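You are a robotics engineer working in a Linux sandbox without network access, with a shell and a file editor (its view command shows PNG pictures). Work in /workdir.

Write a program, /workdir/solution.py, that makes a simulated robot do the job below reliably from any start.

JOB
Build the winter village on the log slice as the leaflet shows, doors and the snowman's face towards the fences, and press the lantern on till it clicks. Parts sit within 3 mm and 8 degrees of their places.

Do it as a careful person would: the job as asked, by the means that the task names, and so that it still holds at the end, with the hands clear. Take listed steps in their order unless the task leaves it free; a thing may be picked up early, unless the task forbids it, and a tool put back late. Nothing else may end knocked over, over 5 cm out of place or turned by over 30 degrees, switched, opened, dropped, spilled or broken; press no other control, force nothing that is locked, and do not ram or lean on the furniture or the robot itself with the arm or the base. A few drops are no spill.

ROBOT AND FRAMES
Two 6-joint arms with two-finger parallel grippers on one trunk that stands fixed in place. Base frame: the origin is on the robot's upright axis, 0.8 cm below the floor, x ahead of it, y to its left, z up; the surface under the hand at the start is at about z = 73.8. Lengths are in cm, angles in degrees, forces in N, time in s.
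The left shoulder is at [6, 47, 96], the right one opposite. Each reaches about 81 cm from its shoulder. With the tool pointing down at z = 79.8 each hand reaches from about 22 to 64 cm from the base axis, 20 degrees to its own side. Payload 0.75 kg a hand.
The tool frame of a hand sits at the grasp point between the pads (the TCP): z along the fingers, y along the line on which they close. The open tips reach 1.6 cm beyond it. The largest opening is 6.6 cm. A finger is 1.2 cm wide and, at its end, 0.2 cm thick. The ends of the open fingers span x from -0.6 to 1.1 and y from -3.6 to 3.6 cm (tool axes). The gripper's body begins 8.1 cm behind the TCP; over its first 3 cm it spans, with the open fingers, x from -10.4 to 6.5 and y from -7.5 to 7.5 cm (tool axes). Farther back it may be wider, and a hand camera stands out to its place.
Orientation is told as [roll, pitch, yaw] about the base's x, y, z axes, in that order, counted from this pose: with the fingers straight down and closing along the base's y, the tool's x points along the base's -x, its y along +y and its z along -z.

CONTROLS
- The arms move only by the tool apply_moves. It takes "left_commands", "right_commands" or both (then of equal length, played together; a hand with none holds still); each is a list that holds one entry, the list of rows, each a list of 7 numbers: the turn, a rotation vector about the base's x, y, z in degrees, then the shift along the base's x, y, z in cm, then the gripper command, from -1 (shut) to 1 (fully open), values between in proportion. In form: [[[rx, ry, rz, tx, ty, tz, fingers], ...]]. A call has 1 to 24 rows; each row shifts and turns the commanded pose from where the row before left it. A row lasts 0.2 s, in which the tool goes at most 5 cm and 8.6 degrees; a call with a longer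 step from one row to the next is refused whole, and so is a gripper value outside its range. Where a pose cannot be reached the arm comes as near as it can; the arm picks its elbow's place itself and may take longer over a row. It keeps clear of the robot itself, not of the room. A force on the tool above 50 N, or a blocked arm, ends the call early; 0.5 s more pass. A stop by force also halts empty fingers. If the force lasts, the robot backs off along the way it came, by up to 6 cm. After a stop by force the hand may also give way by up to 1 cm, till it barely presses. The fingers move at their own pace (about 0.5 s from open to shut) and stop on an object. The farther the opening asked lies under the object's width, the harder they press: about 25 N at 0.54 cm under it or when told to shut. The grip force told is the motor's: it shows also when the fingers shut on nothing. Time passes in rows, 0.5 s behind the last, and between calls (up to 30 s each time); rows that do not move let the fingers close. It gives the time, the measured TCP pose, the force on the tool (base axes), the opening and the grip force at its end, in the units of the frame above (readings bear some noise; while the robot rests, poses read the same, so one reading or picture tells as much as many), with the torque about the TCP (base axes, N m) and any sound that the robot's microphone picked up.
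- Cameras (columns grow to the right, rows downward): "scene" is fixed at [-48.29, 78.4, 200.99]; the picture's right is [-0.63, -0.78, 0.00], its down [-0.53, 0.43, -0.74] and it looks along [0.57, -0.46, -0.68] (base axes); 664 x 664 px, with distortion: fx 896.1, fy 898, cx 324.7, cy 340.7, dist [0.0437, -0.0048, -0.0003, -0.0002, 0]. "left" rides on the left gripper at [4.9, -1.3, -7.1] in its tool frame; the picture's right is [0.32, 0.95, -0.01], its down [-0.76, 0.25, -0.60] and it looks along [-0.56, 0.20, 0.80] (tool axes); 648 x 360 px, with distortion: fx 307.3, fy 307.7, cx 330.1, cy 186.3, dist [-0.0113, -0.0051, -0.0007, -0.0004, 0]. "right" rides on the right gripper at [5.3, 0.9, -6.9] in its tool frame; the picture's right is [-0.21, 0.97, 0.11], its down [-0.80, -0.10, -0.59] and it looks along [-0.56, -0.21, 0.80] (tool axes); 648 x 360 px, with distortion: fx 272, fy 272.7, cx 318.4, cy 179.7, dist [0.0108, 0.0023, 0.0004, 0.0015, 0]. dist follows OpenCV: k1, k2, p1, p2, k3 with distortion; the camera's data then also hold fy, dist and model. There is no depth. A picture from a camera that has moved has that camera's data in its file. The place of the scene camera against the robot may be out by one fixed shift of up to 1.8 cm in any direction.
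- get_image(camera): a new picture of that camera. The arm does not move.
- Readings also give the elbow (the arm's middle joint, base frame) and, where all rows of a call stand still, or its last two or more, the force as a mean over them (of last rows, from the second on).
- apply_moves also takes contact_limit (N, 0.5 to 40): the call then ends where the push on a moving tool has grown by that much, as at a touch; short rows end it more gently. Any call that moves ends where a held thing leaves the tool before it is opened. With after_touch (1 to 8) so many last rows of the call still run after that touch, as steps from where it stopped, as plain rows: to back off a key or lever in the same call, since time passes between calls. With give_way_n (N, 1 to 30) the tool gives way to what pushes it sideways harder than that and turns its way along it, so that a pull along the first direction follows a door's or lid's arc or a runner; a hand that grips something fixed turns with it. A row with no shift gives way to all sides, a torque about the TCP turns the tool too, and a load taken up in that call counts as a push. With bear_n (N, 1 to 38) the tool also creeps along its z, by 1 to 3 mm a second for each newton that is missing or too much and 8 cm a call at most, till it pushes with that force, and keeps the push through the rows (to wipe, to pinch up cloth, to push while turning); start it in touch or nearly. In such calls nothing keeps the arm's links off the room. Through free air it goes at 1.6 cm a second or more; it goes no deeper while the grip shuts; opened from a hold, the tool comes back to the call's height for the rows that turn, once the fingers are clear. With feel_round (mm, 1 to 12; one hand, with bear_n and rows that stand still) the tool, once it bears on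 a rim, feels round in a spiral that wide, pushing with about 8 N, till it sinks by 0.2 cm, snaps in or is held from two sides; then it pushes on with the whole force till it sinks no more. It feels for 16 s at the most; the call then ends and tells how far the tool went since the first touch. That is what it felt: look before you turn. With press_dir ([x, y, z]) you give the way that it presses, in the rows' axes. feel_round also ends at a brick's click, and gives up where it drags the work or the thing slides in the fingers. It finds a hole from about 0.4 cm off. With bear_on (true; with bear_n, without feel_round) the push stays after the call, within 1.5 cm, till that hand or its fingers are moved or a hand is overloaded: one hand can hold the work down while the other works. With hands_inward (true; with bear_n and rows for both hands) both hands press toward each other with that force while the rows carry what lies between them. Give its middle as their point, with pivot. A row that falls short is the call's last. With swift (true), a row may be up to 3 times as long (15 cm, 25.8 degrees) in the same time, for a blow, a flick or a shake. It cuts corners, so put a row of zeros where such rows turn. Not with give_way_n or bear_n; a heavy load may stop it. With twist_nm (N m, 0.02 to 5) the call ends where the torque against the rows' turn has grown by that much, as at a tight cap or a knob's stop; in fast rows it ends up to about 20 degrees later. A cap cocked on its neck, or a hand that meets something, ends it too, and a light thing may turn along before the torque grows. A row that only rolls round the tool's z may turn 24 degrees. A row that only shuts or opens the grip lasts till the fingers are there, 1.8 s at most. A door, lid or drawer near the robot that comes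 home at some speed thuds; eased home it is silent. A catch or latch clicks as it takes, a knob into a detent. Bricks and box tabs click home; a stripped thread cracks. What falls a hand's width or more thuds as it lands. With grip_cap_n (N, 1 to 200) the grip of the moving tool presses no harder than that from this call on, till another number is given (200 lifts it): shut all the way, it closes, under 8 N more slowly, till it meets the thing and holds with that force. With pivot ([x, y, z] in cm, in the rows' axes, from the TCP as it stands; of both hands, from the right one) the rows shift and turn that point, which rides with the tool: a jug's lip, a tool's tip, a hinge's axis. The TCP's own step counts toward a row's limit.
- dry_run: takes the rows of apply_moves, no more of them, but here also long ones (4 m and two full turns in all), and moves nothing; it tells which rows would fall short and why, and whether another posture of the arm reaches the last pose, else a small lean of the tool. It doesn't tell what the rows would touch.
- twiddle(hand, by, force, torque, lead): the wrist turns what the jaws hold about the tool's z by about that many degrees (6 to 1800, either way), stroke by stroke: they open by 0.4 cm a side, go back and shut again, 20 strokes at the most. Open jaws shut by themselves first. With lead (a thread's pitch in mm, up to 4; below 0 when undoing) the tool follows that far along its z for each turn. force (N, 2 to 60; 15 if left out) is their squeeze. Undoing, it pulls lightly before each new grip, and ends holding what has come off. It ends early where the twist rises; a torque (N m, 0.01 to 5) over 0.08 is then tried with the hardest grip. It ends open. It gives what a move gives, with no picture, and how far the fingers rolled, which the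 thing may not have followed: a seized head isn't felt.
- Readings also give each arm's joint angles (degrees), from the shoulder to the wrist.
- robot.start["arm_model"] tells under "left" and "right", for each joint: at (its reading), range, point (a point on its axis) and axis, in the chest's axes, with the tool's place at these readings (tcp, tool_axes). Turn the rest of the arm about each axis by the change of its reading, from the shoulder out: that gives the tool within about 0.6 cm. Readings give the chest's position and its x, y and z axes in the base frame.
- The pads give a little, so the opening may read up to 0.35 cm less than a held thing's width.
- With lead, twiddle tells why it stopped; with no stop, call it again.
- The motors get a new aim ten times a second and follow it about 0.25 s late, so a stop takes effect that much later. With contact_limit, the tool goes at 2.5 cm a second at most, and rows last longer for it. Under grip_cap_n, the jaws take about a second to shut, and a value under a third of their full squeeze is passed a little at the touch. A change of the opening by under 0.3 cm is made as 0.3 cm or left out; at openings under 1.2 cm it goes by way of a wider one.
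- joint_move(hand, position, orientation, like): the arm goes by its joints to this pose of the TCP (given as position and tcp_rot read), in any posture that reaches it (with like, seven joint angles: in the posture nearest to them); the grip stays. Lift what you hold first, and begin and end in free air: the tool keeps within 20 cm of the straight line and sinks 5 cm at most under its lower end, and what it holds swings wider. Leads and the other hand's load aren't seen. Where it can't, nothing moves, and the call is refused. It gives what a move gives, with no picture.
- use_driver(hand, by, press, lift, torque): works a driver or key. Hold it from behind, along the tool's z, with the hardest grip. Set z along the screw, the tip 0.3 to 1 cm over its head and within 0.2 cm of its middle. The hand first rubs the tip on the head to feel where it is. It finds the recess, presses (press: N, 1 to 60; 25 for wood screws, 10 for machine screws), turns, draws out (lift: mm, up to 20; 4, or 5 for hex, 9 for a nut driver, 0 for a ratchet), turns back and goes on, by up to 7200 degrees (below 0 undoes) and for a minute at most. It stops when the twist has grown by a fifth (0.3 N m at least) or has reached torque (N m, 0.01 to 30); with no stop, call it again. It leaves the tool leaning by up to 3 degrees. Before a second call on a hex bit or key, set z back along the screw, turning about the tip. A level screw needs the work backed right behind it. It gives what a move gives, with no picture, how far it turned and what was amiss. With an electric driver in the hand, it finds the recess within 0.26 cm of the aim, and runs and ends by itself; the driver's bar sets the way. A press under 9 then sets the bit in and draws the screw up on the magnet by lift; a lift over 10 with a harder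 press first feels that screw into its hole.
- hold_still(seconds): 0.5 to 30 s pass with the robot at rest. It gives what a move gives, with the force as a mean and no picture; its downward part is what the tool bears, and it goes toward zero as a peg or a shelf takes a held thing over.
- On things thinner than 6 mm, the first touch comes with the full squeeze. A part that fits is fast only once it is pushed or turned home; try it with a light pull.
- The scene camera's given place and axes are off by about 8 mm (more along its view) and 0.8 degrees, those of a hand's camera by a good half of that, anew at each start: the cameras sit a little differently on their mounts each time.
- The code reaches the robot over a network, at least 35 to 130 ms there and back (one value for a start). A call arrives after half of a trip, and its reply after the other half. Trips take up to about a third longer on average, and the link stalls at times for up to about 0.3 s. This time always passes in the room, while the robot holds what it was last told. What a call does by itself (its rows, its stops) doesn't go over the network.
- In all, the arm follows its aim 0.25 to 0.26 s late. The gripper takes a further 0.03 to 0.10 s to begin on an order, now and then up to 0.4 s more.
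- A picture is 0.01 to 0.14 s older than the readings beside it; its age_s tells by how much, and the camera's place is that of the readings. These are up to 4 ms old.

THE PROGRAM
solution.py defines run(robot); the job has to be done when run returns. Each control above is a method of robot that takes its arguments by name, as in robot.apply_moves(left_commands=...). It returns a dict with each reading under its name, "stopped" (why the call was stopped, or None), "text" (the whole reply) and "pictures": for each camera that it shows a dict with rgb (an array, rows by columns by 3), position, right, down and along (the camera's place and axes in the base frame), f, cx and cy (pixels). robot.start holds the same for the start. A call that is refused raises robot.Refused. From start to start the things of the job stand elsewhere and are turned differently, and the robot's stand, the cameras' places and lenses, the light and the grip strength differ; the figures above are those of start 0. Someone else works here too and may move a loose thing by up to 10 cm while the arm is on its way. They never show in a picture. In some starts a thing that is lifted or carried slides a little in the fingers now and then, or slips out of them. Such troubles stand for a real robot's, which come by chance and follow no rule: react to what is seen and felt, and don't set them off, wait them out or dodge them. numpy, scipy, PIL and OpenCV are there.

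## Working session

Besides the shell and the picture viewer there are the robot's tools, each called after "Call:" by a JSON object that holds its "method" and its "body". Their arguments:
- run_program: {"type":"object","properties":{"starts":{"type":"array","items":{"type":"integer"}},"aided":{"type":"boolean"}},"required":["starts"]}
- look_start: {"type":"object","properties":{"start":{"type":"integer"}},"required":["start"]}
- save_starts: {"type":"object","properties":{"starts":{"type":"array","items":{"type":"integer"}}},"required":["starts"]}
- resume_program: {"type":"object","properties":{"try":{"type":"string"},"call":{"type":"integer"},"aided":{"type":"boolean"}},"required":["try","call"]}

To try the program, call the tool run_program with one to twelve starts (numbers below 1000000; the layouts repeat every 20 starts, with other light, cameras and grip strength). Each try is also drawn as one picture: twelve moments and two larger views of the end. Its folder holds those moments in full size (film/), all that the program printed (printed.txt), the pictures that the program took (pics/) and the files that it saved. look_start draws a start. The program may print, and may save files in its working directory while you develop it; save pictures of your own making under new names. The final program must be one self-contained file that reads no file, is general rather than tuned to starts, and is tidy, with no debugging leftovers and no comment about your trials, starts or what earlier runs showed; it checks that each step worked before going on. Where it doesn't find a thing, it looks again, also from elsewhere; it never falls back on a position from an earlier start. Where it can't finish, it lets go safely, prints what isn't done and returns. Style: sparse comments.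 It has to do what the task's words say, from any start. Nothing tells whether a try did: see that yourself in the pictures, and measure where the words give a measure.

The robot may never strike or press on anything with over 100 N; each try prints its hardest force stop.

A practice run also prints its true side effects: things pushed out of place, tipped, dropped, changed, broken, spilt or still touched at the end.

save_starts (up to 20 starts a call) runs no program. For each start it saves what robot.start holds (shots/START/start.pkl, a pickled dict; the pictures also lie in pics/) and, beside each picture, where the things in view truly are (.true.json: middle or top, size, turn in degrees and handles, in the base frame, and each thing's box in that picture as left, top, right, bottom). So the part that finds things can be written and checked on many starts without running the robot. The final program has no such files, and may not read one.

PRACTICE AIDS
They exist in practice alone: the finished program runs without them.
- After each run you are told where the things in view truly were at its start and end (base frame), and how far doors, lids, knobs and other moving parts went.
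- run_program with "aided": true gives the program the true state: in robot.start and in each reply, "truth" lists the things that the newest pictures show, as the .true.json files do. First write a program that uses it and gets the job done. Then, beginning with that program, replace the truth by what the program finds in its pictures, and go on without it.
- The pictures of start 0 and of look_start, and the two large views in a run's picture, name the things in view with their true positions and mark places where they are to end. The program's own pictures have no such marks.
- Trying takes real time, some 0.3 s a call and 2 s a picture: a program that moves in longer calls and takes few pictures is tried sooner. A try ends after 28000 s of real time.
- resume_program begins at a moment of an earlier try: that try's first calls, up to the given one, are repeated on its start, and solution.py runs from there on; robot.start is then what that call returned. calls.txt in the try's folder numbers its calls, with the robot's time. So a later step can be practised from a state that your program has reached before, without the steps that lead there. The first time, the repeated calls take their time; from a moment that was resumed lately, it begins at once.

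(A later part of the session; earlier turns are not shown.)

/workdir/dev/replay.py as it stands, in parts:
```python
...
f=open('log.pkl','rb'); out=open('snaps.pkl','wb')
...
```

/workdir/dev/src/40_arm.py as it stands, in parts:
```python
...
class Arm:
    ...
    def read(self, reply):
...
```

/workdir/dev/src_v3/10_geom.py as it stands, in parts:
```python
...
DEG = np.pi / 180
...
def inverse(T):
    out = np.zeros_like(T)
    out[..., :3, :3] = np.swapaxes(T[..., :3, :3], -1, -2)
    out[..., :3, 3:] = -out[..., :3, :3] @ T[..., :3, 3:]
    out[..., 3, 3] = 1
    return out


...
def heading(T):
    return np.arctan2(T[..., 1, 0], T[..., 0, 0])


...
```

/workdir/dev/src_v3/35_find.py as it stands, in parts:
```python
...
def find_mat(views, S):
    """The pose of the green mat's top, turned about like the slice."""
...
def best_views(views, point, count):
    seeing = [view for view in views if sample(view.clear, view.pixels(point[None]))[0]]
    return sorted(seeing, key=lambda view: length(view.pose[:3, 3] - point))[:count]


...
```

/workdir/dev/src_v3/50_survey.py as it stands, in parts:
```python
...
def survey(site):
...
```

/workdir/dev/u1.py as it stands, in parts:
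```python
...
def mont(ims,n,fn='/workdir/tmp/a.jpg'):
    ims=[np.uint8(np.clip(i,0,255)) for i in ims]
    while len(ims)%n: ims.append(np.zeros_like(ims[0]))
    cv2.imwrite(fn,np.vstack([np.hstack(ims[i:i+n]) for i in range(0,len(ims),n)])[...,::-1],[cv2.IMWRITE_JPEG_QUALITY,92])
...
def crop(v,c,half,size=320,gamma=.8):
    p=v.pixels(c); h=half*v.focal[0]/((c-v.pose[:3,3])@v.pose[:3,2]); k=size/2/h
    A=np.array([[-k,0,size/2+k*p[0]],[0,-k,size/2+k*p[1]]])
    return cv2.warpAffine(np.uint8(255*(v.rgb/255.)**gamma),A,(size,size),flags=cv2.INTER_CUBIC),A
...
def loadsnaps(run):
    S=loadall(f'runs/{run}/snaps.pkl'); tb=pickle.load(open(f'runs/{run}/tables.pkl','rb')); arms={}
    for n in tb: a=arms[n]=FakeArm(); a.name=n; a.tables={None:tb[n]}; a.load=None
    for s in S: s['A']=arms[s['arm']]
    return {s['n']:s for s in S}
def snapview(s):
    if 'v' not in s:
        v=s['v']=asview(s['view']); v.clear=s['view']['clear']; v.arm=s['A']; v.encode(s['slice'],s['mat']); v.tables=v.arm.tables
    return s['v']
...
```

```bash
cd /workdir && python3 dev/summ.py 015; for s in 41 49; do echo == $s; n=$(grep -n "PLAN fir" runs/015_start$s/notes.txt | sed -n 2p | cut -d: -f1); tail -n +$n runs/015_start$s/notes.txt | grep -v "slice 0" | tr -s ' ' | cut -c1-160 | head -60; done
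```

```text
40 ['791', '1351', '66'] survey search tower 4 0.17 ; survey search tower 4 1.77 ; survey search church 4 0.17 ; survey search church 4 0.14 ; survey search church 4 0.18 ; survey search hat 4 1.41 
41 ['632', '975', '43'] 470:lanR0/25 [the held thing left th] [the held thing left th]; 598:firR1/30 [the held thing left th] DROP lost; 632:firL0/-5 INF UNFIN
44 ['753', '1197', '55'] 302:blurooL0/-5 INF; 394:bodR0/-25 a2; 499:lamposL0/5 a2
46 ['801', '1346', '50'] 214:towR1/35 a6; 543:lamR0/15 lost; 694:sprL0/40 a3
47 ['758', '1236', '89'] survey search tower 4 1.82 ; survey search lantern 4 0.69 ; survey search hat 4 0.00 ; survey search hat 4 0.93 ; 397:spiL0/5 a3; 536:hatL0/0 lost; 551:hatL0/0 lost; 566:hatL0/0 lost; 581:hatL0/0 lost; 684:lanL0/25 [the held thing left th] a2 DROP lost; 758:lanL0/-5 INF UNFIN
49 ['761', '1271', '95'] 269:towL0/0 a2; 650:firR1/-45 lost UNFIN
51 ['702', '1098', '50'] survey search tower 4 1.79 ; 186:chuL0/0 lost; 400:hatR0/15 a2; 580:sprL0/5 [the arm would meet the] [the arm would meet the] [the arm would meet the] lost
54 ['862', '1390', '87'] 200:chuL0/5* lost; 320:towL1/20 a2; 390:brorooR1/20 [the held thing left th] DROP lost; 481:brorooR1/-65 lost; 734:lanR0/40 [the held thing left th]; 825:firR1/35 [the held thing left th] DROP lost; 862:firL0/-5 INF UNFIN
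55 ['768', '1308', '74'] 587:firL0/10 a2
56 ['764', '1282', '50'] 414:heaR0/35 lost; 587:firR1/35 a5
58 ['763', '1182', '50'] survey search fir 4 0.73 ; 368:bodR0/30 a2; 499:lanL0/10 a5
59 ['831', '1347', '79'] survey search tower 4 1.34 ; 457:lamposL0/5 a2; 643:sprL0/35 a3 [thud, thud] lost; 728:sprL0/-85* lost; 831:sprL0/-5 INF UNFIN
== 41
 598 912 36 PLAN fir right cost 12.30 grip 1 lean 30.00 
 601 921 36 track fir met 0.82 judge 1.94 [ 0.08 -0.06 0.25 -0.18 -0.39 -0.03]
 603 923 36 track fir met 0.77 judge 1.95 [ 0.06 0.05 -0.31 -0.09 0.14 0.1 ]
 605 924 37 track fir met 0.80 judge 2.03 [ 0.02 -0.01 0.21 -0.06 0.23 0.12]
 606 926 37 gripped 2.73 miss [ 0.8 -0.03 -0.01] [ 1.01 -0.17 0.15]
 607 927 37 SAYS stopped in row 4 (right hand): the held thing left the tool; the commanded pose is now the measured one
 608 928 37 DROPPED
 621 951 38 search fir 16 2.15 (array([ 64.6 , -33.54, 75.72]), np.float64(-0.3128871654483253))
 621 951 38 refit 0.63 0.70 [ 3.02 -2.31 0.76 -0.65 -0.72 1.58] 2.16
 621 951 39 refit 0.03 0.09 [ -8.13 0.93 7.83 6.37 -11.31 2.75] 0.00
 632 975 40 search fir 4 1.95 (array([ 64.54, -33.58, 75.72]), np.float64(-0.3179413439052288))
 632 975 41 refit 0.61 0.63 [ 1.02 -4.31 -1.29 -0.18 -0.19 0.53] 2.04
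 632 975 42 refit 0.62 0.63 [ 2.02 -6.03 -1.61 -0.32 -0.51 1.19] 2.05
 632 975 42 sits fir [364.08 -32.24 -54.99] tilt 109.42 turned 3.42
 632 975 43 PLAN fir left cost inf grip 0 lean -5.00 
 632 975 43 UNFINISHED no hand can bring the fir to its place
== 49
 650 1054 79 PLAN fir right cost 24.42 grip 1 lean -45.00 
 653 1063 79 track fir met 0.62 judge 1.71 [ 0.01 0.03 -0.13 -0.3 0.35 -0.12]
 655 1065 79 track fir met 0.65 judge 1.72 [ 0.04 0.02 -0.03 -0.49 0. -0.09]
 657 1066 79 track fir met 0.69 judge 1.65 [-0.02 0.07 0.17 -0.11 0.45 -0.07]
 658 1068 79 gripped 0.00 miss [ 1.49 -0.39 -0.54] [-0.56 -1.1 -1.73]
 671 1092 80 search fir 16 0.21 (array([47.56, -1.94, 75.39]), np.float64(0.13315994634122555))
 671 1092 81 refit 0.29 0.43 [-21.28 7.26 0.35 -0.96 -5.32 -0.65] 0.00
 671 1092 81 refit 0.03 0.14 [-11.74 -13.88 8.26 18.59 -20.75 9.96] 0.00
 682 1120 83 search fir 4 0.00 (array([47.98, -0.02, 76.32]), np.float64(0.9999964938620547))
 682 1120 83 refit 0.29 0.33 [ 1.43 14.77 -3.28 -3.83 -1.29 1.86] 0.00
 682 1120 84 refit 0.28 0.30 [-0.05 6.1 -0.09 -0.96 -0.65 2.88] 0.00
 728 1200 86 found fir 0.00 [27.96 55.16 72.65]
 739 1221 87 search fir 4 0.00 (array([26.37, 57.28, 72.73]), np.float64(0.999999867466249))
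 739 1221 88 refit 0.10 0.14 [-11.33 0.04 9.54 6.46 -16.06 8.98] 0.00
 739 1221 89 refit 0.07 0.17 [-4.79 -4.89 6.03 10.8 -8.76 8.64] 0.00
 739 1221 89 found fir 0.24 [39.83 23.2 79.28]
 750 1247 90 search fir 4 0.11 (array([42.85, 21.63, 76.33]), np.float64(0.9999970334068677))
 750 1247 91 refit 0.29 0.37 [ 3.27 10.55 -4.99 -1.02 2.31 5.6 ] 0.00
 750 1247 92 refit 0.20 0.29 [-16.43 15.23 13.79 12.78 -7.17 14.29] 0.00
 750 1247 93 found fir 0.23 [44.65 18.28 76.35]
 761 1271 94 search fir 4 0.14 (array([43.02, 21.64, 76.41]), np.float64(0.999999254856697))
 761 1271 94 refit 0.29 0.32 [ 1.68 -11.9 6.57 3.66 -1.53 3.14] 0.00
 761 1271 95 refit 0.23 0.34 [ 16.22 9.89 5.5 -17.91 14.27 5.35] 0.00
 761 1271 95 UNFINISHED the fir cannot be found
```

```bash
cd /workdir && export OMP_NUM_THREADS=1 OPENBLAS_NUM_THREADS=1; (for s in 47 59 40 54 51 46; do echo 015_start$s; done | xargs -P2 -n1 python3 dev/replay.py) ; grep -n "hat\|lantern" runs/015_start47/notes.txt | head -12 | tr -s ' ' | cut -c1-150; dev/nt 015_start47 536 760 | grep -v "slice 0" | cut -c1-150
```

```text
Not finished: no hand can bring the spruce to its place. Not in place: spruce. Lantern clicked: True.
015_start59 832
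Not finished: no hand can bring the lantern to its place. Not in place: lantern, fir, fir, spruce, spruce. Lantern clicked: False.
015_start47 759
015_start40 792
Not finished: no hand can bring the fir to its place. Not in place: fir, spruce, spruce. Lantern clicked: True.
015_start54 863
015_start51 703
015_start46 802
26: 106 177 14 found lantern 0.96 [ 36.12 -19.52 73.97]
27: 118 206 15 search lantern 4 0.69 (array([ 36.19, -19.5 , 73.94]), np.float64(0.9999983914210184))
30: 118 206 16 found hat 0.00 [29.3 19.38 72.74]
31: 130 231 17 search hat 4 0.00 (array([33.63, 16.19, 72.71]), np.float64(0.9999996946754539))
34: 130 231 19 found hat 0.28 [35.98 -3.49 75.67]
35: 141 256 20 search hat 4 0.93 (array([36.32, -3.33, 73.73]), np.float64(0.9999988295409686))
348: 536 890 72 PLAN hat left cost 1.20 grip 0 lean 0.00 
349: 538 894 72 track hat met 0.34 judge 0.33 [ 0.1 -0.06 0.3 -0.52 -1.02 0.04]
350: 551 916 73 search hat 16 0.62 (array([28.78, 6.88, 73.9 ]), np.float64(-0.23365399675734239))
353: 551 916 74 sits hat [164.61 -17.16 -82.83] tilt 0.17 turned 3.93
354: 551 916 74 PLAN hat left cost 1.21 grip 0 lean 0.00 
355: 553 919 74 track hat met 0.34 judge 0.24 [ 0.07 -0.03 0.14 -0.37 -0.89 0.02]
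 536 track snowman head met 0.78 judge 0.73 [-0.18 -0.36 0.04 -1.47 1.19 -0.71]
 536 front snowman head lead 0.34 0.40 3.00
 536 sits snowman head [ 0.03 0.54 -1.05] tilt 0.32 turned 3.05
 536 PLAN hat left cost 1.20 grip 0 lean 0.00 
 538 track hat met 0.34 judge 0.33 [ 0.1 -0.06 0.3 -0.52 -1.02 0.04]
 551 search hat 16 0.62 (array([28.78, 6.88, 73.9 ]), np.float64(-0.23365399675734239))
 551 refit 0.24 0.32 [ 5.46 13.49 -1.45 4.15 -0.22 5.13] 0.14
 551 refit 0.60 0.62 [-0.67 -2.65 -3.6 0.43 -0.19 0.27] 0.45
 551 sits hat [164.61 -17.16 -82.83] tilt 0.17 turned 3.93
 551 PLAN hat left cost 1.21 grip 0 lean 0.00 
 553 track hat met 0.34 judge 0.24 [ 0.07 -0.03 0.14 -0.37 -0.89 0.02]
 566 search hat 16 0.54 (array([28.76, 6.84, 73.9 ]), np.float64(-0.23359240275218449))
 566 refit 0.23 0.30 [ 4.42 12.42 -1.77 3.61 -0.08 3.61] 0.07
 566 refit 0.61 0.63 [-1.18 -2.01 -4.44 0.33 -0.16 0.33] 0.41
 566 sits hat [164.66 -17.24 -82.69] tilt 0.20 turned 2.65
 566 PLAN hat left cost 1.20 grip 0 lean 0.00 
 568 track hat met 0.31 judge 0.18 [ 0. -0.01 0.18 0.01 -1.22 0. ]
 581 search hat 16 0.61 (array([28.77, 6.83, 73.9 ]), np.float64(-0.2335588644434697))
 581 refit 0.23 0.34 [ 4.13 12.43 -0.8 4.02 -0.22 5.26] 0.12
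 581 refit 0.61 0.62 [-1.12 -1.17 9.95 0.25 -0.18 0.2 ] 0.46
 581 sits hat [164.69 -17.14 -82.78] tilt 0.26 turned 0.95
 581 PLAN hat left cost 1.21 grip 0 lean 0.00 
 583 track hat met 0.35 judge 0.21 [ 0.05 -0.03 0.06 0.13 -0.95 -0.05]
 596 search hat 16 0.62 (array([28.78, 6.97, 73.9 ]), np.float64(-0.2336148103949294))
 596 refit 0.22 0.33 [ 5.4 12.9 -1.11 4.01 -0.24 5.24] 0.14
 596 refit 0.59 0.59 [-1.15 -2.42 -0.74 0.49 -0.02 0.55] 0.48
 596 sits hat [164.84 -17.08 -82.63] tilt 0.28 turned 2.64
 596 PLAN hat left cost 1.16 grip 0 lean 0.00 
 598 track hat met 0.39 judge 0.20 [ 0.05 0. -0.13 0.39 -0.85 -0.02]
 600 track hat met 0.40 judge 0.14 [ 0.01 0.01 0.02 -0.26 0.07 0.01]
 602 track hat met 0.43 judge 0.08 [ 0.08 0.04 -0.1 -0.21 0.27 -0.03]
 603 gripped 1.50 miss [ 0.72 -0.37 0.02] [-0.11 -1.03 0.73]
 606 hold met 0.49 slid 0.46 w 1.50 [-0.28 -0.13 0.03 -0.08 0.16 -0.08] [ 0.14 2.49 0.07 1.92 -0.7 -1.89]
 609 hold met 0.71 slid 0.68 w 1.50 [-0.24 -0.1 0.03 -0.25 -0.05 -0.07] [-0.27 0.02 -0.01 -0.21 0.14 0.42]
 609 track snowman head met 0.76 judge 0.63 [ 0.06 -0.01 -0.2 -0.15 -0.11 0.02]
 611 hold met 0.55 slid 0.56 w 1.50 [-0.21 -0.15 0.03 -0.27 -0.08 -0.1 ] [-1.15 -2.69 -0.02 1.99 -0.72 -5.77]
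 611 track snowman head met 0.68 judge 0.00 [-0.08 0.03 -0.34 0.23 0.08 -0.04]
 613 hold met 0.51 slid 0.52 w 1.50 [-0.03 -0.33 -0.03 -0.29 -0.16 -0.11] [ 0.15 -0.46 -0.05 -0.1 -0.02 -0.03]
 613 track snowman head met 0.69 judge 0.00 [-0.13 0.03 -0.51 -0.1 0.05 -0.11]
 613 at mouth [ 0.07 -1.18 3.76] [ 0.07 -1.18 3.76] way [-0.15 0.99] [0.21 0.17 0.51]
 614 pecked [-0.32 -0.2 -0.86] [ 3. -3.3 5.2]
 615 pecked [ 0.15 0.3 -5.07] [ 3.4 -3.4 4.1]
 616 down [-0.21 -0.24 -2.56] [ 2.7 -1.6 3.8]
 617 touched 1.89 [ 7.2 -7.5 9.7]
 618 touched 0.00 [ 0.2 -0.1 9.2]
 619 hold met 0.51 slid 0.53 w 1.50 [ 0.12 0.06 -0.04 -0.26 -0.18 -0.11] [-0.85 -2.38 -0.01 2.26 -0.82 -6.08]
 619 RESULT hat attempt 0
 625 track hat met 0.47 judge 0.30 [ 0.79 -0.77 0.38 -0.22 0.52 0.66]
 625 sits hat [-0.12 0.91 -3.82] tilt 1.23 turned 0.38
 625 PLAN lamp post left cost 0.08 grip 0 lean 5.00 
 627 track lamp post met 0.81 judge 1.99 [ 0.17 0.03 -0.26 -0.01 -0.11 -0.05]
 629 track lamp post met 0.87 judge 2.20 [ 0.08 -0.08 0.5 0.01 0.2 -0.06]
 631 track lamp post met 0.86 judge 1.80 [-0.05 0.08 0.81 0.2 0.05 0.1 ]
 633 gripped 1.05 miss [1.23 0.67 1.63] [-0.74 -0.84 -0.72]
 636 hold met 0.90 slid 0.91 w 1.05 [-0.15 0.02 0.09 0.01 0.06 -0.04] [-0.03 -0.09 0.15 0.03 -0. -0.12]
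 638 hold met 0.79 slid 0.81 w 1.05 [-0. 0.04 0.08 -0.03 0.06 0.06] [ 0.12 0.42 0.21 -0.11 0.05 0.44]
 640 hold met 0.79 slid 0.78 w 1.05 [ 0.02 0.02 0.05 -0.02 0.04 0.05] [ 0.08 0.33 0.18 -0.11 0.05 0.38]
 642 hold met 0.75 slid 0.76 w 1.05 [-0.03 -0.01 0.07 -0.06 0.09 0.05] [ 0.07 0.33 0.16 -0.11 0.06 0.39]
 643 at mouth [ 0.07 -1.31 5.53] [ 0.19 -1.56 3.08] way [-0.29 0.96] [0.26 0.29 0.06]
 644 slid in [-0.22 1.51 -1.13] [-0.8 0.1 7. ]
 645 pushed [-0.38 2.91 -0.95] [ 2.4 -0.5 9.6]
 647 hold met 0.53 slid 0.79 w 1.05 [-0.43 1.98 0.11 0.19 0.4 -0.12] [ 0.31 2.51 0.18 2.14 -0.19 0.01]
 647 SLID
 649 hold met 0.81 slid 0.82 w 1.05 [ 0.06 -0.14 0.09 0.03 -0.06 -0.09] [ 0.01 -0.15 0.26 0.04 -0.03 -0.16]
 651 hold met 0.79 slid 0.80 w 1.05 [ 0.01 -0.18 0.08 0.04 -0.05 -0.1 ] [-0.01 -0.19 0.2 0.06 -0.03 -0.21]
 651 at mouth [-0.18 -1.09 3.1 ] [-0.18 -1.09 3.1 ] way [0.96 0.29] [ 0.09 0.18 -0.01]
 652 slid in [-0.36 0.71 -5.49] [1. 0.9 4.4]
 653 down [-0.49 0.96 -0.21] [ 6. -4.9 -4.3]
 654 hold met 0.69 slid 0.67 w 1.05 [-0.01 0.1 0.07 0.15 0. -0.09] [-0.02 0.24 0.13 0.61 -0.07 -0.38]
 654 RESULT lamp post attempt 1
 660 track lamp post met 0.88 judge 1.92 [ 0.11 -0.22 -0.03 -0.79 -0.48 0. ]
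 660 sits lamp post [ 0.31 0.51 -0.37] tilt 0.19 turned 0.11
 660 PLAN lantern right cost 10.15 grip 0 lean 0.00 rest
 664 track lantern met 0.58 judge 0.39 [-0.13 -0.03 0.17 -0.57 0.13 -0.07]
 666 track lantern met 0.70 judge 0.52 [ 0.03 0.07 -0.24 -0.31 0.14 -0.03]
 668 track lantern met 0.61 judge 0.47 [ 0.03 0.08 0.02 -0.07 0.11 0. ]
 669 gripped 1.54 miss [0.62 1.19 0.08] [ 0.54 0.9 -0.61]
 672 hold met 0.61 slid 0.73 w 1.47 [-0. -0.61 0.03 0.46 -0.46 0.04] [ 0.42 -4.56 0.01 0.18 -0.08 2.68]
 672 SLID
 674 hold met 0.74 slid 0.81 w 1.47 [ 0.15 -0.13 0.01 -0.01 0.01 -0.03] [ 2.13 -6.26 0.32 1.02 0.45 -4. ]
 674 SLID
 676 hold met 0.79 slid 0.80 w 1.47 [ 0.4 0.11 0.14 0.05 0.04 -0.15] [ 0.4 -0.04 0.11 0.12 -0.01 -0.3 ]
 678 touched 0.29 [-5.7 -7.8 9.2]
 684 track lantern met 0.65 judge 0.43 [-0.96 0.51 -0.24 -1.42 -1.38 -3.43]
 684 sits lantern [271.21 68.93 -72.36] tilt 0.51 turned 6.32
 684 PLAN lantern left cost 6.07 grip 0 lean 25.00 
 687 track lantern met 0.64 judge 0.77 [ 0.03 0.04 0.14 -0.08 0.73 0.08]
 689 track lantern met 0.60 judge 0.48 [ 0.03 -0.01 -0.68 -0.31 0.26 0.24]
 691 track lantern met 0.53 judge 0.00 [ 0.06 -0.01 0.47 -0.13 0.4 0.28]
 693 gripped 1.44 miss [-1.89 0.97 -5.07] [3.23 0.52 2.72]
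 696 hold met 0.32 slid 0.35 w 1.44 [-0.25 -0.09 0.2 0.14 -0.13 0.04] [-0.52 -6.08 0.19 -0.14 0.02 -0.7 ]
 699 hold met 0.35 slid 0.57 w 1.44 [-0.21 -0.14 0.17 0.28 -0.26 0.05] [ 0.39 17.29 -0.31 2.24 -0.25 -1.93]
 699 SLID
 699 track lamp post met 0.80 judge 1.19 [-0.06 -0.08 0. -0.01 0.31 0.03]
 701 hold met 0.56 slid 0.57 w 1.44 [-0.1 0.16 0.13 0.01 -0.24 -0.04] [-0.33 0.08 0.31 0.33 -0.01 -0.54]
 701 track lamp post met 0.88 judge 1.05 [ 0. -0.02 0.02 0.1 0.44 -0.16]
 703 hold met 0.52 slid 0.56 w 1.44 [-0.12 0.25 0.15 0.03 -0.23 -0.06] [-0.41 -0.77 0.31 0.69 -0.36 -1.34]
 703 track lamp post met 0.90 judge 1.18 [-0.12 -0.04 0.04 -0.04 0.33 -0.24]
 704 at mouth [ 0.55 -3.6 4.79] [-0.66 1.72 2.8 ] way [-0.29 0.96] [ 0.14 -0.1 0.31]
 705 pecked [0.66 1.46 2.19] [ 16.2 -17. -1.8]
 706 pecked [-0.41 2.76 1.67] [ 8.8 -10.4 9. ]
 708 hold met 0.53 slid 0.55 w 1.47 [-0.1 0.71 0.15 0.03 -0.08 -0.15] [-0.12 0.44 0.14 0.47 -0.13 -0.81]
 708 track lamp post met 0.86 judge 0.23 [ 0.01 -0.07 -0.02 -0.17 0.05 -0.22]
 710 hold met 0.52 slid 0.56 w 1.47 [-0.21 0.61 0.29 0. -0.2 -0.2 ] [-0.29 -0.14 0.27 0.67 -0.35 -1.24]
 710 track lamp post met 0.91 judge 0.42 [ 0.02 -0. -0.06 0.04 0.42 -0.15]
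 712 hold met 0.52 slid 0.40 w 1.47 [-0.21 0.76 0.3 0.01 -0.15 -0.13] [-0.95 8.15 1.18 -1.69 -0.27 -4.89]
 712 track lamp post met 0.91 judge 0.59 [-0.05 0.02 -0.08 -0.04 0.14 -0.1 ]
 712 at mouth [-0.49 -0.95 5.85] [-0.49 -0.95 5.85] way [0.96 0.29] [-0. 0.16 0.03]
 713 pecked [-0.11 0.45 2.07] [-14.1 16.3 5.6]
 714 pecked [-0.82 1.66 1.95] [-6.2 5.8 8.2]
 716 hold met 0.48 slid 0.55 w 1.47 [-0.11 0.85 0.17 0.01 -0.06 -0.15] [-0.34 0.56 0.33 0.46 -0.12 -0.75]
 716 SLID
 716 track lamp post met 0.88 judge 0.00 [ 0.02 -0.04 -0.01 -0.12 0.09 -0.2 ]
 718 hold met 0.51 slid 0.46 w 1.47 [-0.02 0.02 0.05 -0.01 -0.08 -0. ] [-0.79 -0.49 0.7 1.09 -0.41 -1.66]
 718 track lamp post met 0.91 judge 0.43 [ 0.01 0.17 -0.02 -0.16 0.22 0.07]
 720 hold met 0.61 slid 0.55 w 1.47 [-0.04 0.1 0.08 0.03 -0.08 0. ] [-0.21 0.4 0.13 0.14 -0.07 -0.12]
 720 track lamp post met 0.90 judge 0.73 [-0.13 -0.02 -0.04 0.08 -0.02 -0.06]
 721 at mouth [1.8 0.89 7.27] [0.13 1.56 5.77] way [-0.96 -0.29] [-0.17 -0.35 0.06]
 722 pecked [-1.15 0.17 2.28] [-11.1 12.1 6.8]
 723 SAYS stopped in row 6 (left hand): the held thing left the tool; the commanded pose is now the measured one
 723 pecked [-0.82 -0.99 -3.61] [-3.2 3.8 0.3]
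 724 RESULT lantern attempt 2
 724 DROPPED
 737 search lantern 16 0.07 (array([49.12, 25.13, 77.04]), np.float64(0.06655750752817652))
 737 refit 0.40 0.52 [ 37.6 15.79 18.23 -1.14 6.39 -11.49] 0.00
 737 refit 0.35 0.38 [ 7.29 22.38 -4.5 0.6 -1.14 3.6 ] 0.00
 748 search lantern 4 0.15 (array([47.93, 27.46, 77.11]), np.float64(0.06628545839133367))
 748 refit 0.32 0.47 [-39.23 -13.58 -13.84 3.46 -4.19 -14.51] 0.00
 748 refit 0.49 0.56 [12.45 13.97 5.31 -2.29 3.47 -4.94] 0.00
 748 sits lantern [-77.6 -17.28 -63.62] tilt 29.50 turned 2.34
 758 track lamp post met 0.89 judge 1.79 [ 0.23 0.01 1.26 -0.07 -1.93 0.98]
 758 sits lamp post [ 0.4 0.06 -0.42] tilt 0.09 turned 0.99
 758 PLAN lantern left cost inf grip 0 lean -5.00 
 758 UNFINISHED no hand can bring the lantern to its place
```

```bash
cd /workdir && head -38 runs/015_start47/notes.txt | tr -s ' ' | cut -c1-130; head -45 runs/015_start40/notes.txt | tr -s ' ' | cut -c1-130; python3 - <<'EOF'
exec(open('dev/u1.py').read())
S=loadsnaps('015_start47'); V=[s for s in S.values() if 'look_over_mat' in s['where']]
ims=[]
for c in ([36.3,-3.33,75],[36.15,-19.5,74.8]):
    vs=best_views([snapview(s) for s in V],np.array(c),8)
    ims+=[crop(v,np.array(c),4,150)[0] for v in vs]
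mont(ims,8)
EOF
```

```text
 24 39 2 left 9 [-0.01 -0.13 0.2 -2.2 -0.37 1.96] [49.5 11.85 76.19] -106.18
 50 82 4 right 9 [ 0.93 -0.25 0.19 -2.39 -1.92 -3.11] [50.18 12.51 76.29] -105.22
 95 152 7 found cottage 1.72 [63.84 -5.96 73.89]
 95 152 7 front cottage lead 0.20 0.20 0.00
 95 152 7 found blue roof 2.33 [53.66 36.9 73.91]
 95 152 8 found brown roof 2.10 [ 53.08 -10.74 73.87]
 95 152 8 found spire 2.36 [37.38 45.6 73.92]
 95 152 9 found tower 1.33 [63.16 45.53 73.82]
 95 152 9 front tower lead 0.11 0.31 0.00
 106 177 10 search tower 4 1.82 (array([63.13, 45.53, 73.78]), np.float64(0.9999984368119671))
 106 177 10 refit 0.83 0.83 [-0.01 0.01 0.01 -0.01 -0.01 -0.01] 1.81
 106 177 11 refit 0.83 0.83 [ 0. 0.02 -0. -0.01 0. -0.01] 1.81
 106 177 11 front tower lead 0.31 0.51 0.00
 106 177 11 found church 1.42 [63.18 35.24 73.89]
 106 177 11 front church lead 0.44 0.43 0.00
 106 177 12 found snowman body 1.66 [ 45.98 -20.66 73.85]
 106 177 12 found snowman head 1.49 [ 45.67 -10.82 73.85]
 106 177 12 front snowman head lead 0.47 0.49 -135.00
 106 177 12 found fence 1.34 [37.18 -7.47 73.97]
 106 177 13 found fence 1.32 [38.5 34.49 73.96]
 106 177 13 found spruce 2.69 [54.51 48.71 73.93]
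 106 177 13 found spruce 1.75 [ 56.44 -18.31 73.91]
 106 177 13 found fir 2.14 [47.14 48.27 73.94]
 106 177 13 found fir 1.39 [ 62.03 -17.51 73.82]
 106 177 14 found lamp post 2.23 [46.14 39.39 73.09]
 106 177 14 found lantern 0.96 [ 36.12 -19.52 73.97]
 118 206 15 search lantern 4 0.69 (array([ 36.19, -19.5 , 73.94]), np.float64(0.9999983914210184))
 118 206 16 refit 0.64 0.62 [-16.07 -13.95 -7.31 3.59 -4.81 -2.71] 0.68
 118 206 16 refit 0.63 0.62 [-10.03 -15.93 18.23 4.85 -1.7 -2.73] 0.66
 118 206 16 found hat 0.00 [29.3 19.38 72.74]
 130 231 17 search hat 4 0.00 (array([33.63, 16.19, 72.71]), np.float64(0.9999996946754539))
 130 231 18 refit 0.27 0.42 [-11.69 13.47 6.41 2.63 -5.71 -7.13] 0.00
 130 231 18 refit 0.16 0.25 [ 0.54 49.89 4.52 -8.22 1.2 -7.29] 0.00
 130 231 19 found hat 0.28 [35.98 -3.49 75.67]
 141 256 20 search hat 4 0.93 (array([36.32, -3.33, 73.73]), np.float64(0.9999988295409686))
 141 256 20 refit 0.56 0.59 [ -3.68 1.18 -16.29 -0.75 -1.78 -0.71] 0.85
 141 256 21 refit 0.49 0.52 [-45.93 6.16 -19.88 0.11 3.48 -5.47] 0.51
 141 256 55 hardship 13.46 (np.float64(6.967249820083563), [array([47.52, 9.61, 75.64]), array([43.11, 12.41, 75.64])])
 24 39 3 left 9 [-0. 0.08 0.03 3.44 0.75 4.36] [45.48 5.11 77.44] -89.28
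 48 83 4 right 9 [-0.18 0.05 -0.25 -0.13 2.81 -0.98] [44.42 4.09 77.45] -90.60
 93 159 6 found cottage 1.97 [ 60.71 -15.01 75.06]
 93 159 7 front cottage lead 0.22 0.20 0.00
 93 159 7 found blue roof 2.07 [44.88 26.73 75.07]
 93 159 7 found brown roof 1.61 [ 51.58 -19.97 75.05]
 93 159 7 found spire 2.11 [40.09 36.08 75.01]
 93 159 8 found tower 0.29 [ 38.97 -25.9 75.05]
 104 185 9 search tower 4 0.17 (array([ 45.09, -28.62, 75.08]), np.float64(0.9999978283227358))
 104 185 10 refit 0.21 0.28 [ -3.91 -11.06 -10.39 4.37 -2.65 3.73] 0.29
 104 185 10 refit 0.25 0.28 [ 0.61 -0.7 -0.05 0.5 0.51 0.92] 0.17
 104 185 11 found tower 0.88 [26.42 35.22 74.96]
 115 210 12 search tower 4 1.77 (array([26.42, 35.17, 74.93]), np.float64(0.9999922523987304))
 115 210 13 refit 0.83 0.83 [-0.02 -0.01 0.02 0.01 -0.03 -0. ] 1.77
 115 210 13 refit 0.83 0.83 [-0.09 -0.01 0.01 0.01 -0.1 -0. ] 1.76
 115 210 13 front tower lead 0.40 0.46 0.00
 115 210 14 found church 0.32 [ 37.57 -27.03 74.95]
 126 235 16 search church 4 0.17 (array([ 37.31, -24.57, 75.07]), np.float64(0.9999979850672815))
 126 235 16 refit 0.23 0.29 [-21.37 6.92 -5.83 -2.86 -7.9 -0.28] 0.15
 126 235 17 refit 0.28 0.32 [ 8.58 5.27 -8.26 -4.7 0.54 -1.73] 0.09
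 126 235 19 found church 0.34 [ 39.08 -23.1 77.43]
 137 262 21 search church 4 0.14 (array([ 36.1 , -27.65, 77.56]), np.float64(-0.0024963938264051344))
 137 262 22 refit 0.24 0.32 [ -2.82 -15.31 9.56 -0.58 -5.25 0.94] 0.10
 137 262 22 refit 0.15 0.22 [-24.82 -1.73 -17.54 -1.35 -10.13 -2.01] 0.00
 137 262 24 found church 0.29 [ 35.74 -25. 76.92]
 148 290 27 search church 4 0.18 (array([ 37.62, -27. , 75.1 ]), np.float64(0.9999875842797585))
 148 290 27 refit 0.32 0.32 [ 0.05 -1.66 0.06 0.88 0.05 -0.92] 0.16
 148 290 28 refit 0.25 0.28 [ 18.66 17.25 9.36 -10.26 -6.38 9.15] 0.00
 194 369 30 found church 1.22 [52.37 28.46 75.02]
 194 369 30 front church lead 0.42 0.62 180.00
 194 369 30 found snowman body 1.68 [ 45.34 -28.76 75.01]
 194 369 30 found snowman head 1.34 [ 44.04 -22.66 75.08]
 194 369 31 front snowman head lead 0.50 0.53 117.00
 194 369 31 found fence 1.48 [ 37.48 -25.82 75.15]
 194 369 31 found fence 1.35 [30.35 21.32 75.15]
 194 369 32 found spruce 2.33 [ 55.1 -27.2 75.1]
 194 369 32 found spruce 1.81 [48.46 41.77 74.13]
 194 369 32 found fir 2.46 [34.17 34.29 75.06]
 194 369 32 found fir 1.92 [ 61.96 -26.04 75.04]
 194 369 32 found lamp post 2.53 [35.35 26.82 74.22]
 194 369 33 found lantern 1.19 [ 37.08 -12.79 75.04]
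 194 369 33 found hat 0.91 [ 40.34 -34.21 75.06]
 205 395 34 search hat 4 1.41 (array([ 40.37, -34.2 , 75.08]), np.float64(0.999997473362043))
 205 395 34 refit 0.85 0.86 [-0.01 0.66 15.61 -0.08 -0.01 -0.06] 1.42
 205 395 35 refit 0.85 0.86 [ 0.03 0.75 15.88 -0.07 0. -0.01] 1.42
```

View /workdir/tmp/a.jpg

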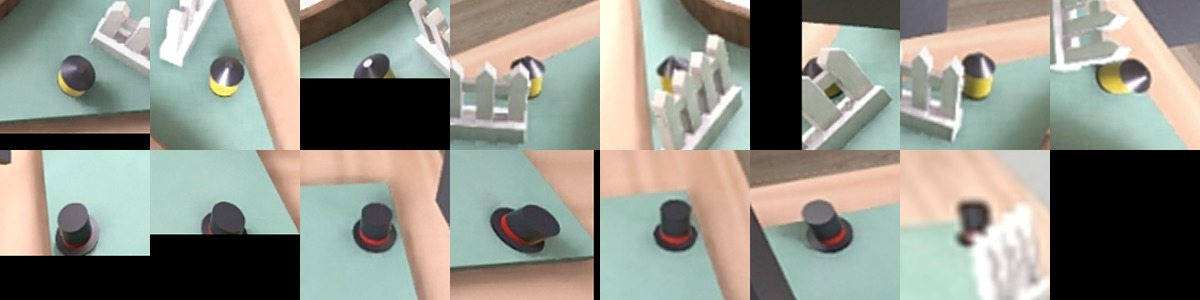

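```bash
cd /workdir && python3 - <<'EOF'
exec(open('dev/u1.py').read())
S=loadsnaps('015_start40'); V=[s for s in S.values() if 'look_over_mat' in s['where']][:22]
ims=[]
for c in ([52.37,28.46,77],[26.42,35.2,79]):
    vs=best_views([snapview(s) for s in V],np.array(c),8)
    ims+=[crop(v,np.array(c),6,150)[0] for v in vs]+[np.zeros((150,150,3))]*(8-len(vs))
    for v in vs:
        u=copy.copy(v); t=v.tables[None][v.codes]; u.rgb=np.uint8(255*np.dstack([t[...,0],t[...,-1],t[...,0]]).clip(0,1)); ims.append(crop(u,np.array(c),6,150)[0])
    ims+=[np.zeros((150,150,3))]*(8-len(vs))
mont(ims,8)
EOF
```

```text
(no output)
```

View /workdir/tmp/a.jpg

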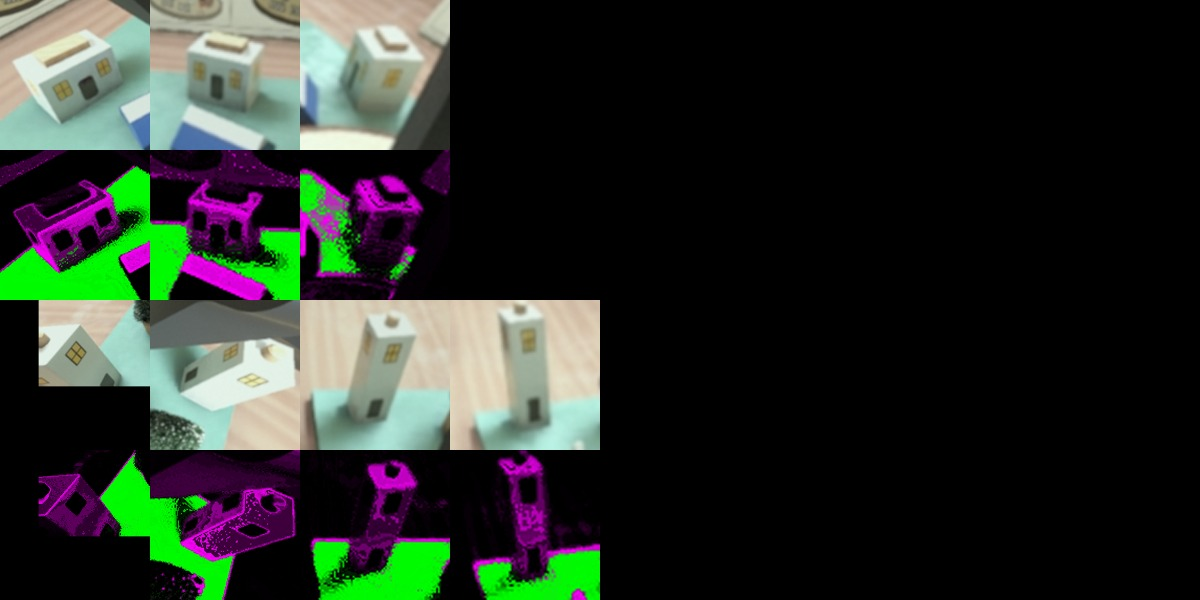

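```bash
cd /workdir && python3 - <<'EOF'
exec(open('dev/u1.py').read())
S=loadsnaps('015_start40'); V=[s for s in S.values() if 'look_over_mat' in s['where']][11:22]
ims=[]
for s in V:
    v=snapview(s); im=v.rgb.copy(); im[v.clear==0]//=3; ims.append(cv2.resize(im[::-1,::-1],(324,180),interpolation=cv2.INTER_AREA))
mont(ims,4); print(V[0]['mat'][:3,3],heading(V[0]['mat'])/DEG,list(S.values())[-1]['mat'][:3,3])
EOF
```

```text
[45.96 -3.82 75.05] -55.5967858279006 [44.72  2.73 75.05]
```

View /workdir/tmp/a.jpg

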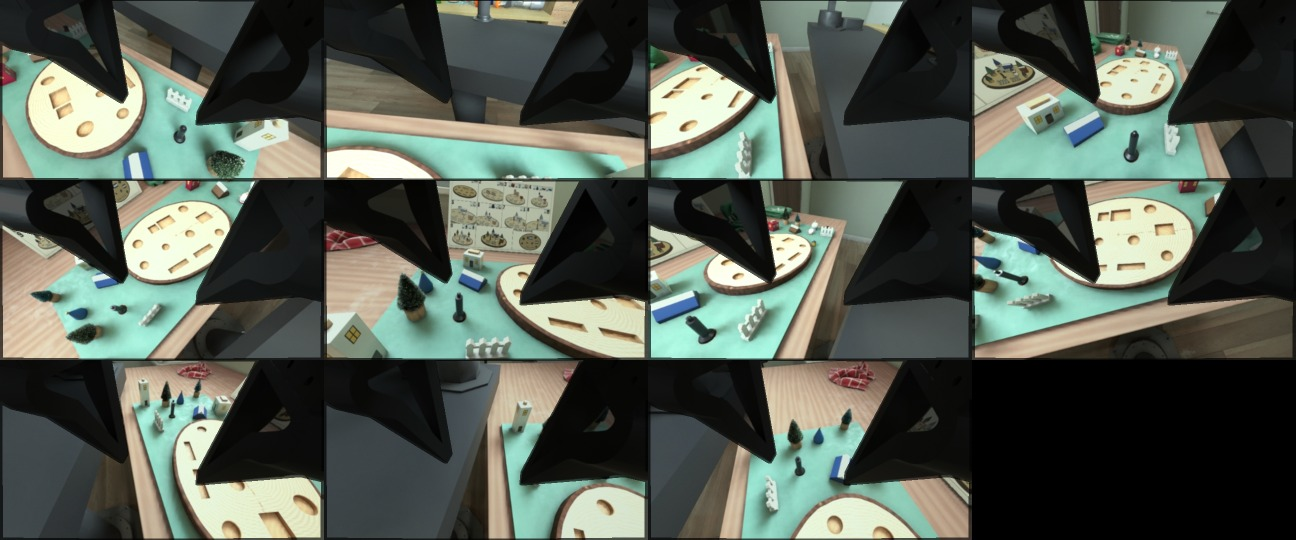

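```bash
cd /workdir && export OMP_NUM_THREADS=1 OPENBLAS_NUM_THREADS=1; (for s in 41 44 49 55 56 58; do echo 015_start$s; done | xargs -P2 -n1 python3 dev/replay.py) >/dev/null; cat > dev/q11.py <<'EOF'
exec(open('dev/u1.py').read())
for d in sorted(glob.glob('runs/01[45]_*')):
    S=loadsnaps(d[5:]); V=[s for s in S.values() if 'look_over_mat' in s['where']][:22]; C=[s for s in S.values() if 'calibrate' in s['where'] and 'fit_mount' not in s['where']]
    nx=S[min(k for k in S if k>V[-1]['n'])]; f=lambda M:(round(heading(inverse(V[0]['slice'])@M)/DEG),(inverse(V[0]['slice'])@M)[:2,3].round(1))
    print(d[14:],'scene',*f(V[0]['mat']),'survey',*f(nx['mat']),'calib',*f(find_mat([snapview(s) for s in C][::2],V[0]['slice'])),'abs',round(heading(nx['mat'])/DEG))
    pickle.dump((V,nx['mat']),open(d+'/survey.pkl','wb')) if all(s.pop('A') for s in V) else 0
EOF
python3 dev/q11.py
```

```text
22 scene -7 [ 1.3 -0.6] survey -7 [ 3.  -0.4] calib -7 [ 2.6 -0.3] abs -93
23 scene 16 [-1.3 -0.4] survey 17 [-1.  -0.3] calib 17 [-1.  -0.3] abs -83
25 scene 0 [ 1.4 -1.2] survey 1 [ 1.8 -1.6] calib 0 [ 0.2 -1.6] abs -101
28 scene 1 [-1.4 -0. ] survey 1 [-1.4 -0. ] calib 1 [-1.4 -0. ] abs -104
30 scene -14 [-3.2 -0.4] survey -14 [-2.4 -0.6] calib -14 [-2.4 -0.6] abs -84
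32 scene -14 [-0.6 -1.5] survey -14 [ 0.2 -1.7] calib -14 [-0.1 -1.2] abs -100
33 scene -19 [-3.  -0.7] survey -20 [-2.4 -1.3] calib -31 [-0.1 -1.3] abs -77
34 scene 4 [-2.1 -1.4] survey 4 [-2.1 -1.4] calib 4 [-2.5 -1.4] abs -83
36 scene 11 [ 2.3 -0.4] survey 11 [2.6 0.1] calib 11 [2.2 0. ] abs -84
37 scene 13 [1.4 0.3] survey 13 [2.1 0.5] calib 13 [0.9 0.6] abs -84
38 scene -15 [1.2 0.5] survey -15 [1.6 0.4] calib -16 [1.6 0.4] abs -86
39 scene 10 [-1.7 -0.7] survey 10 [-1.  -0.2] calib 8 [-1.  -0.1] abs -89
40 scene 35 [7.9 1.6] survey 13 [1.4 0.3] calib 12 [-0.4  1.1] abs -78
41 scene -14 [ 1.9 -1.3] survey -13 [ 1.5 -1.6] calib -13 [ 1.5 -1.6] abs -86
44 scene 10 [-1.6 -1.1] survey 10 [-1.6 -1.1] calib 10 [-1.6 -1.1] abs -90
46 scene -14 [-2.   0.9] survey -14 [-1.6  1.2] calib -14 [-1.9  1.3] abs -94
47 scene 15 [-2.6 -0.3] survey 15 [-1.8 -0.1] calib 15 [-1.5  0. ] abs -90
49 scene -9 [-2.   1.1] survey -10 [-1.2  1. ] calib -11 [-0.9  0.6] abs -78
51 scene 15 [-1.7 -2.1] survey 15 [-1.3 -2. ] calib 15 [-1.3 -2. ] abs -81
54 scene 4 [-3.3 -1.8] survey 4 [-2.1 -1.4] calib 27 [3.7 9.1] abs -83
55 scene -17 [ 2.5 -2. ] survey -17 [ 2.3 -1.5] calib -17 [ 1.9 -1.4] abs -98
56 scene 11 [ 3.1 -0.2] survey 11 [2.6 0.1] calib 12 [ 1.8 -0. ] abs -84
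58 scene -15 [1.2 0.5] survey -15 [1.6 0.4] calib -16 [1.6 0.4] abs -86
59 scene 10 [-1.4 -0.2] survey 10 [-1.4 -0.2] calib 8 [-1.4  0.2] abs -89
```

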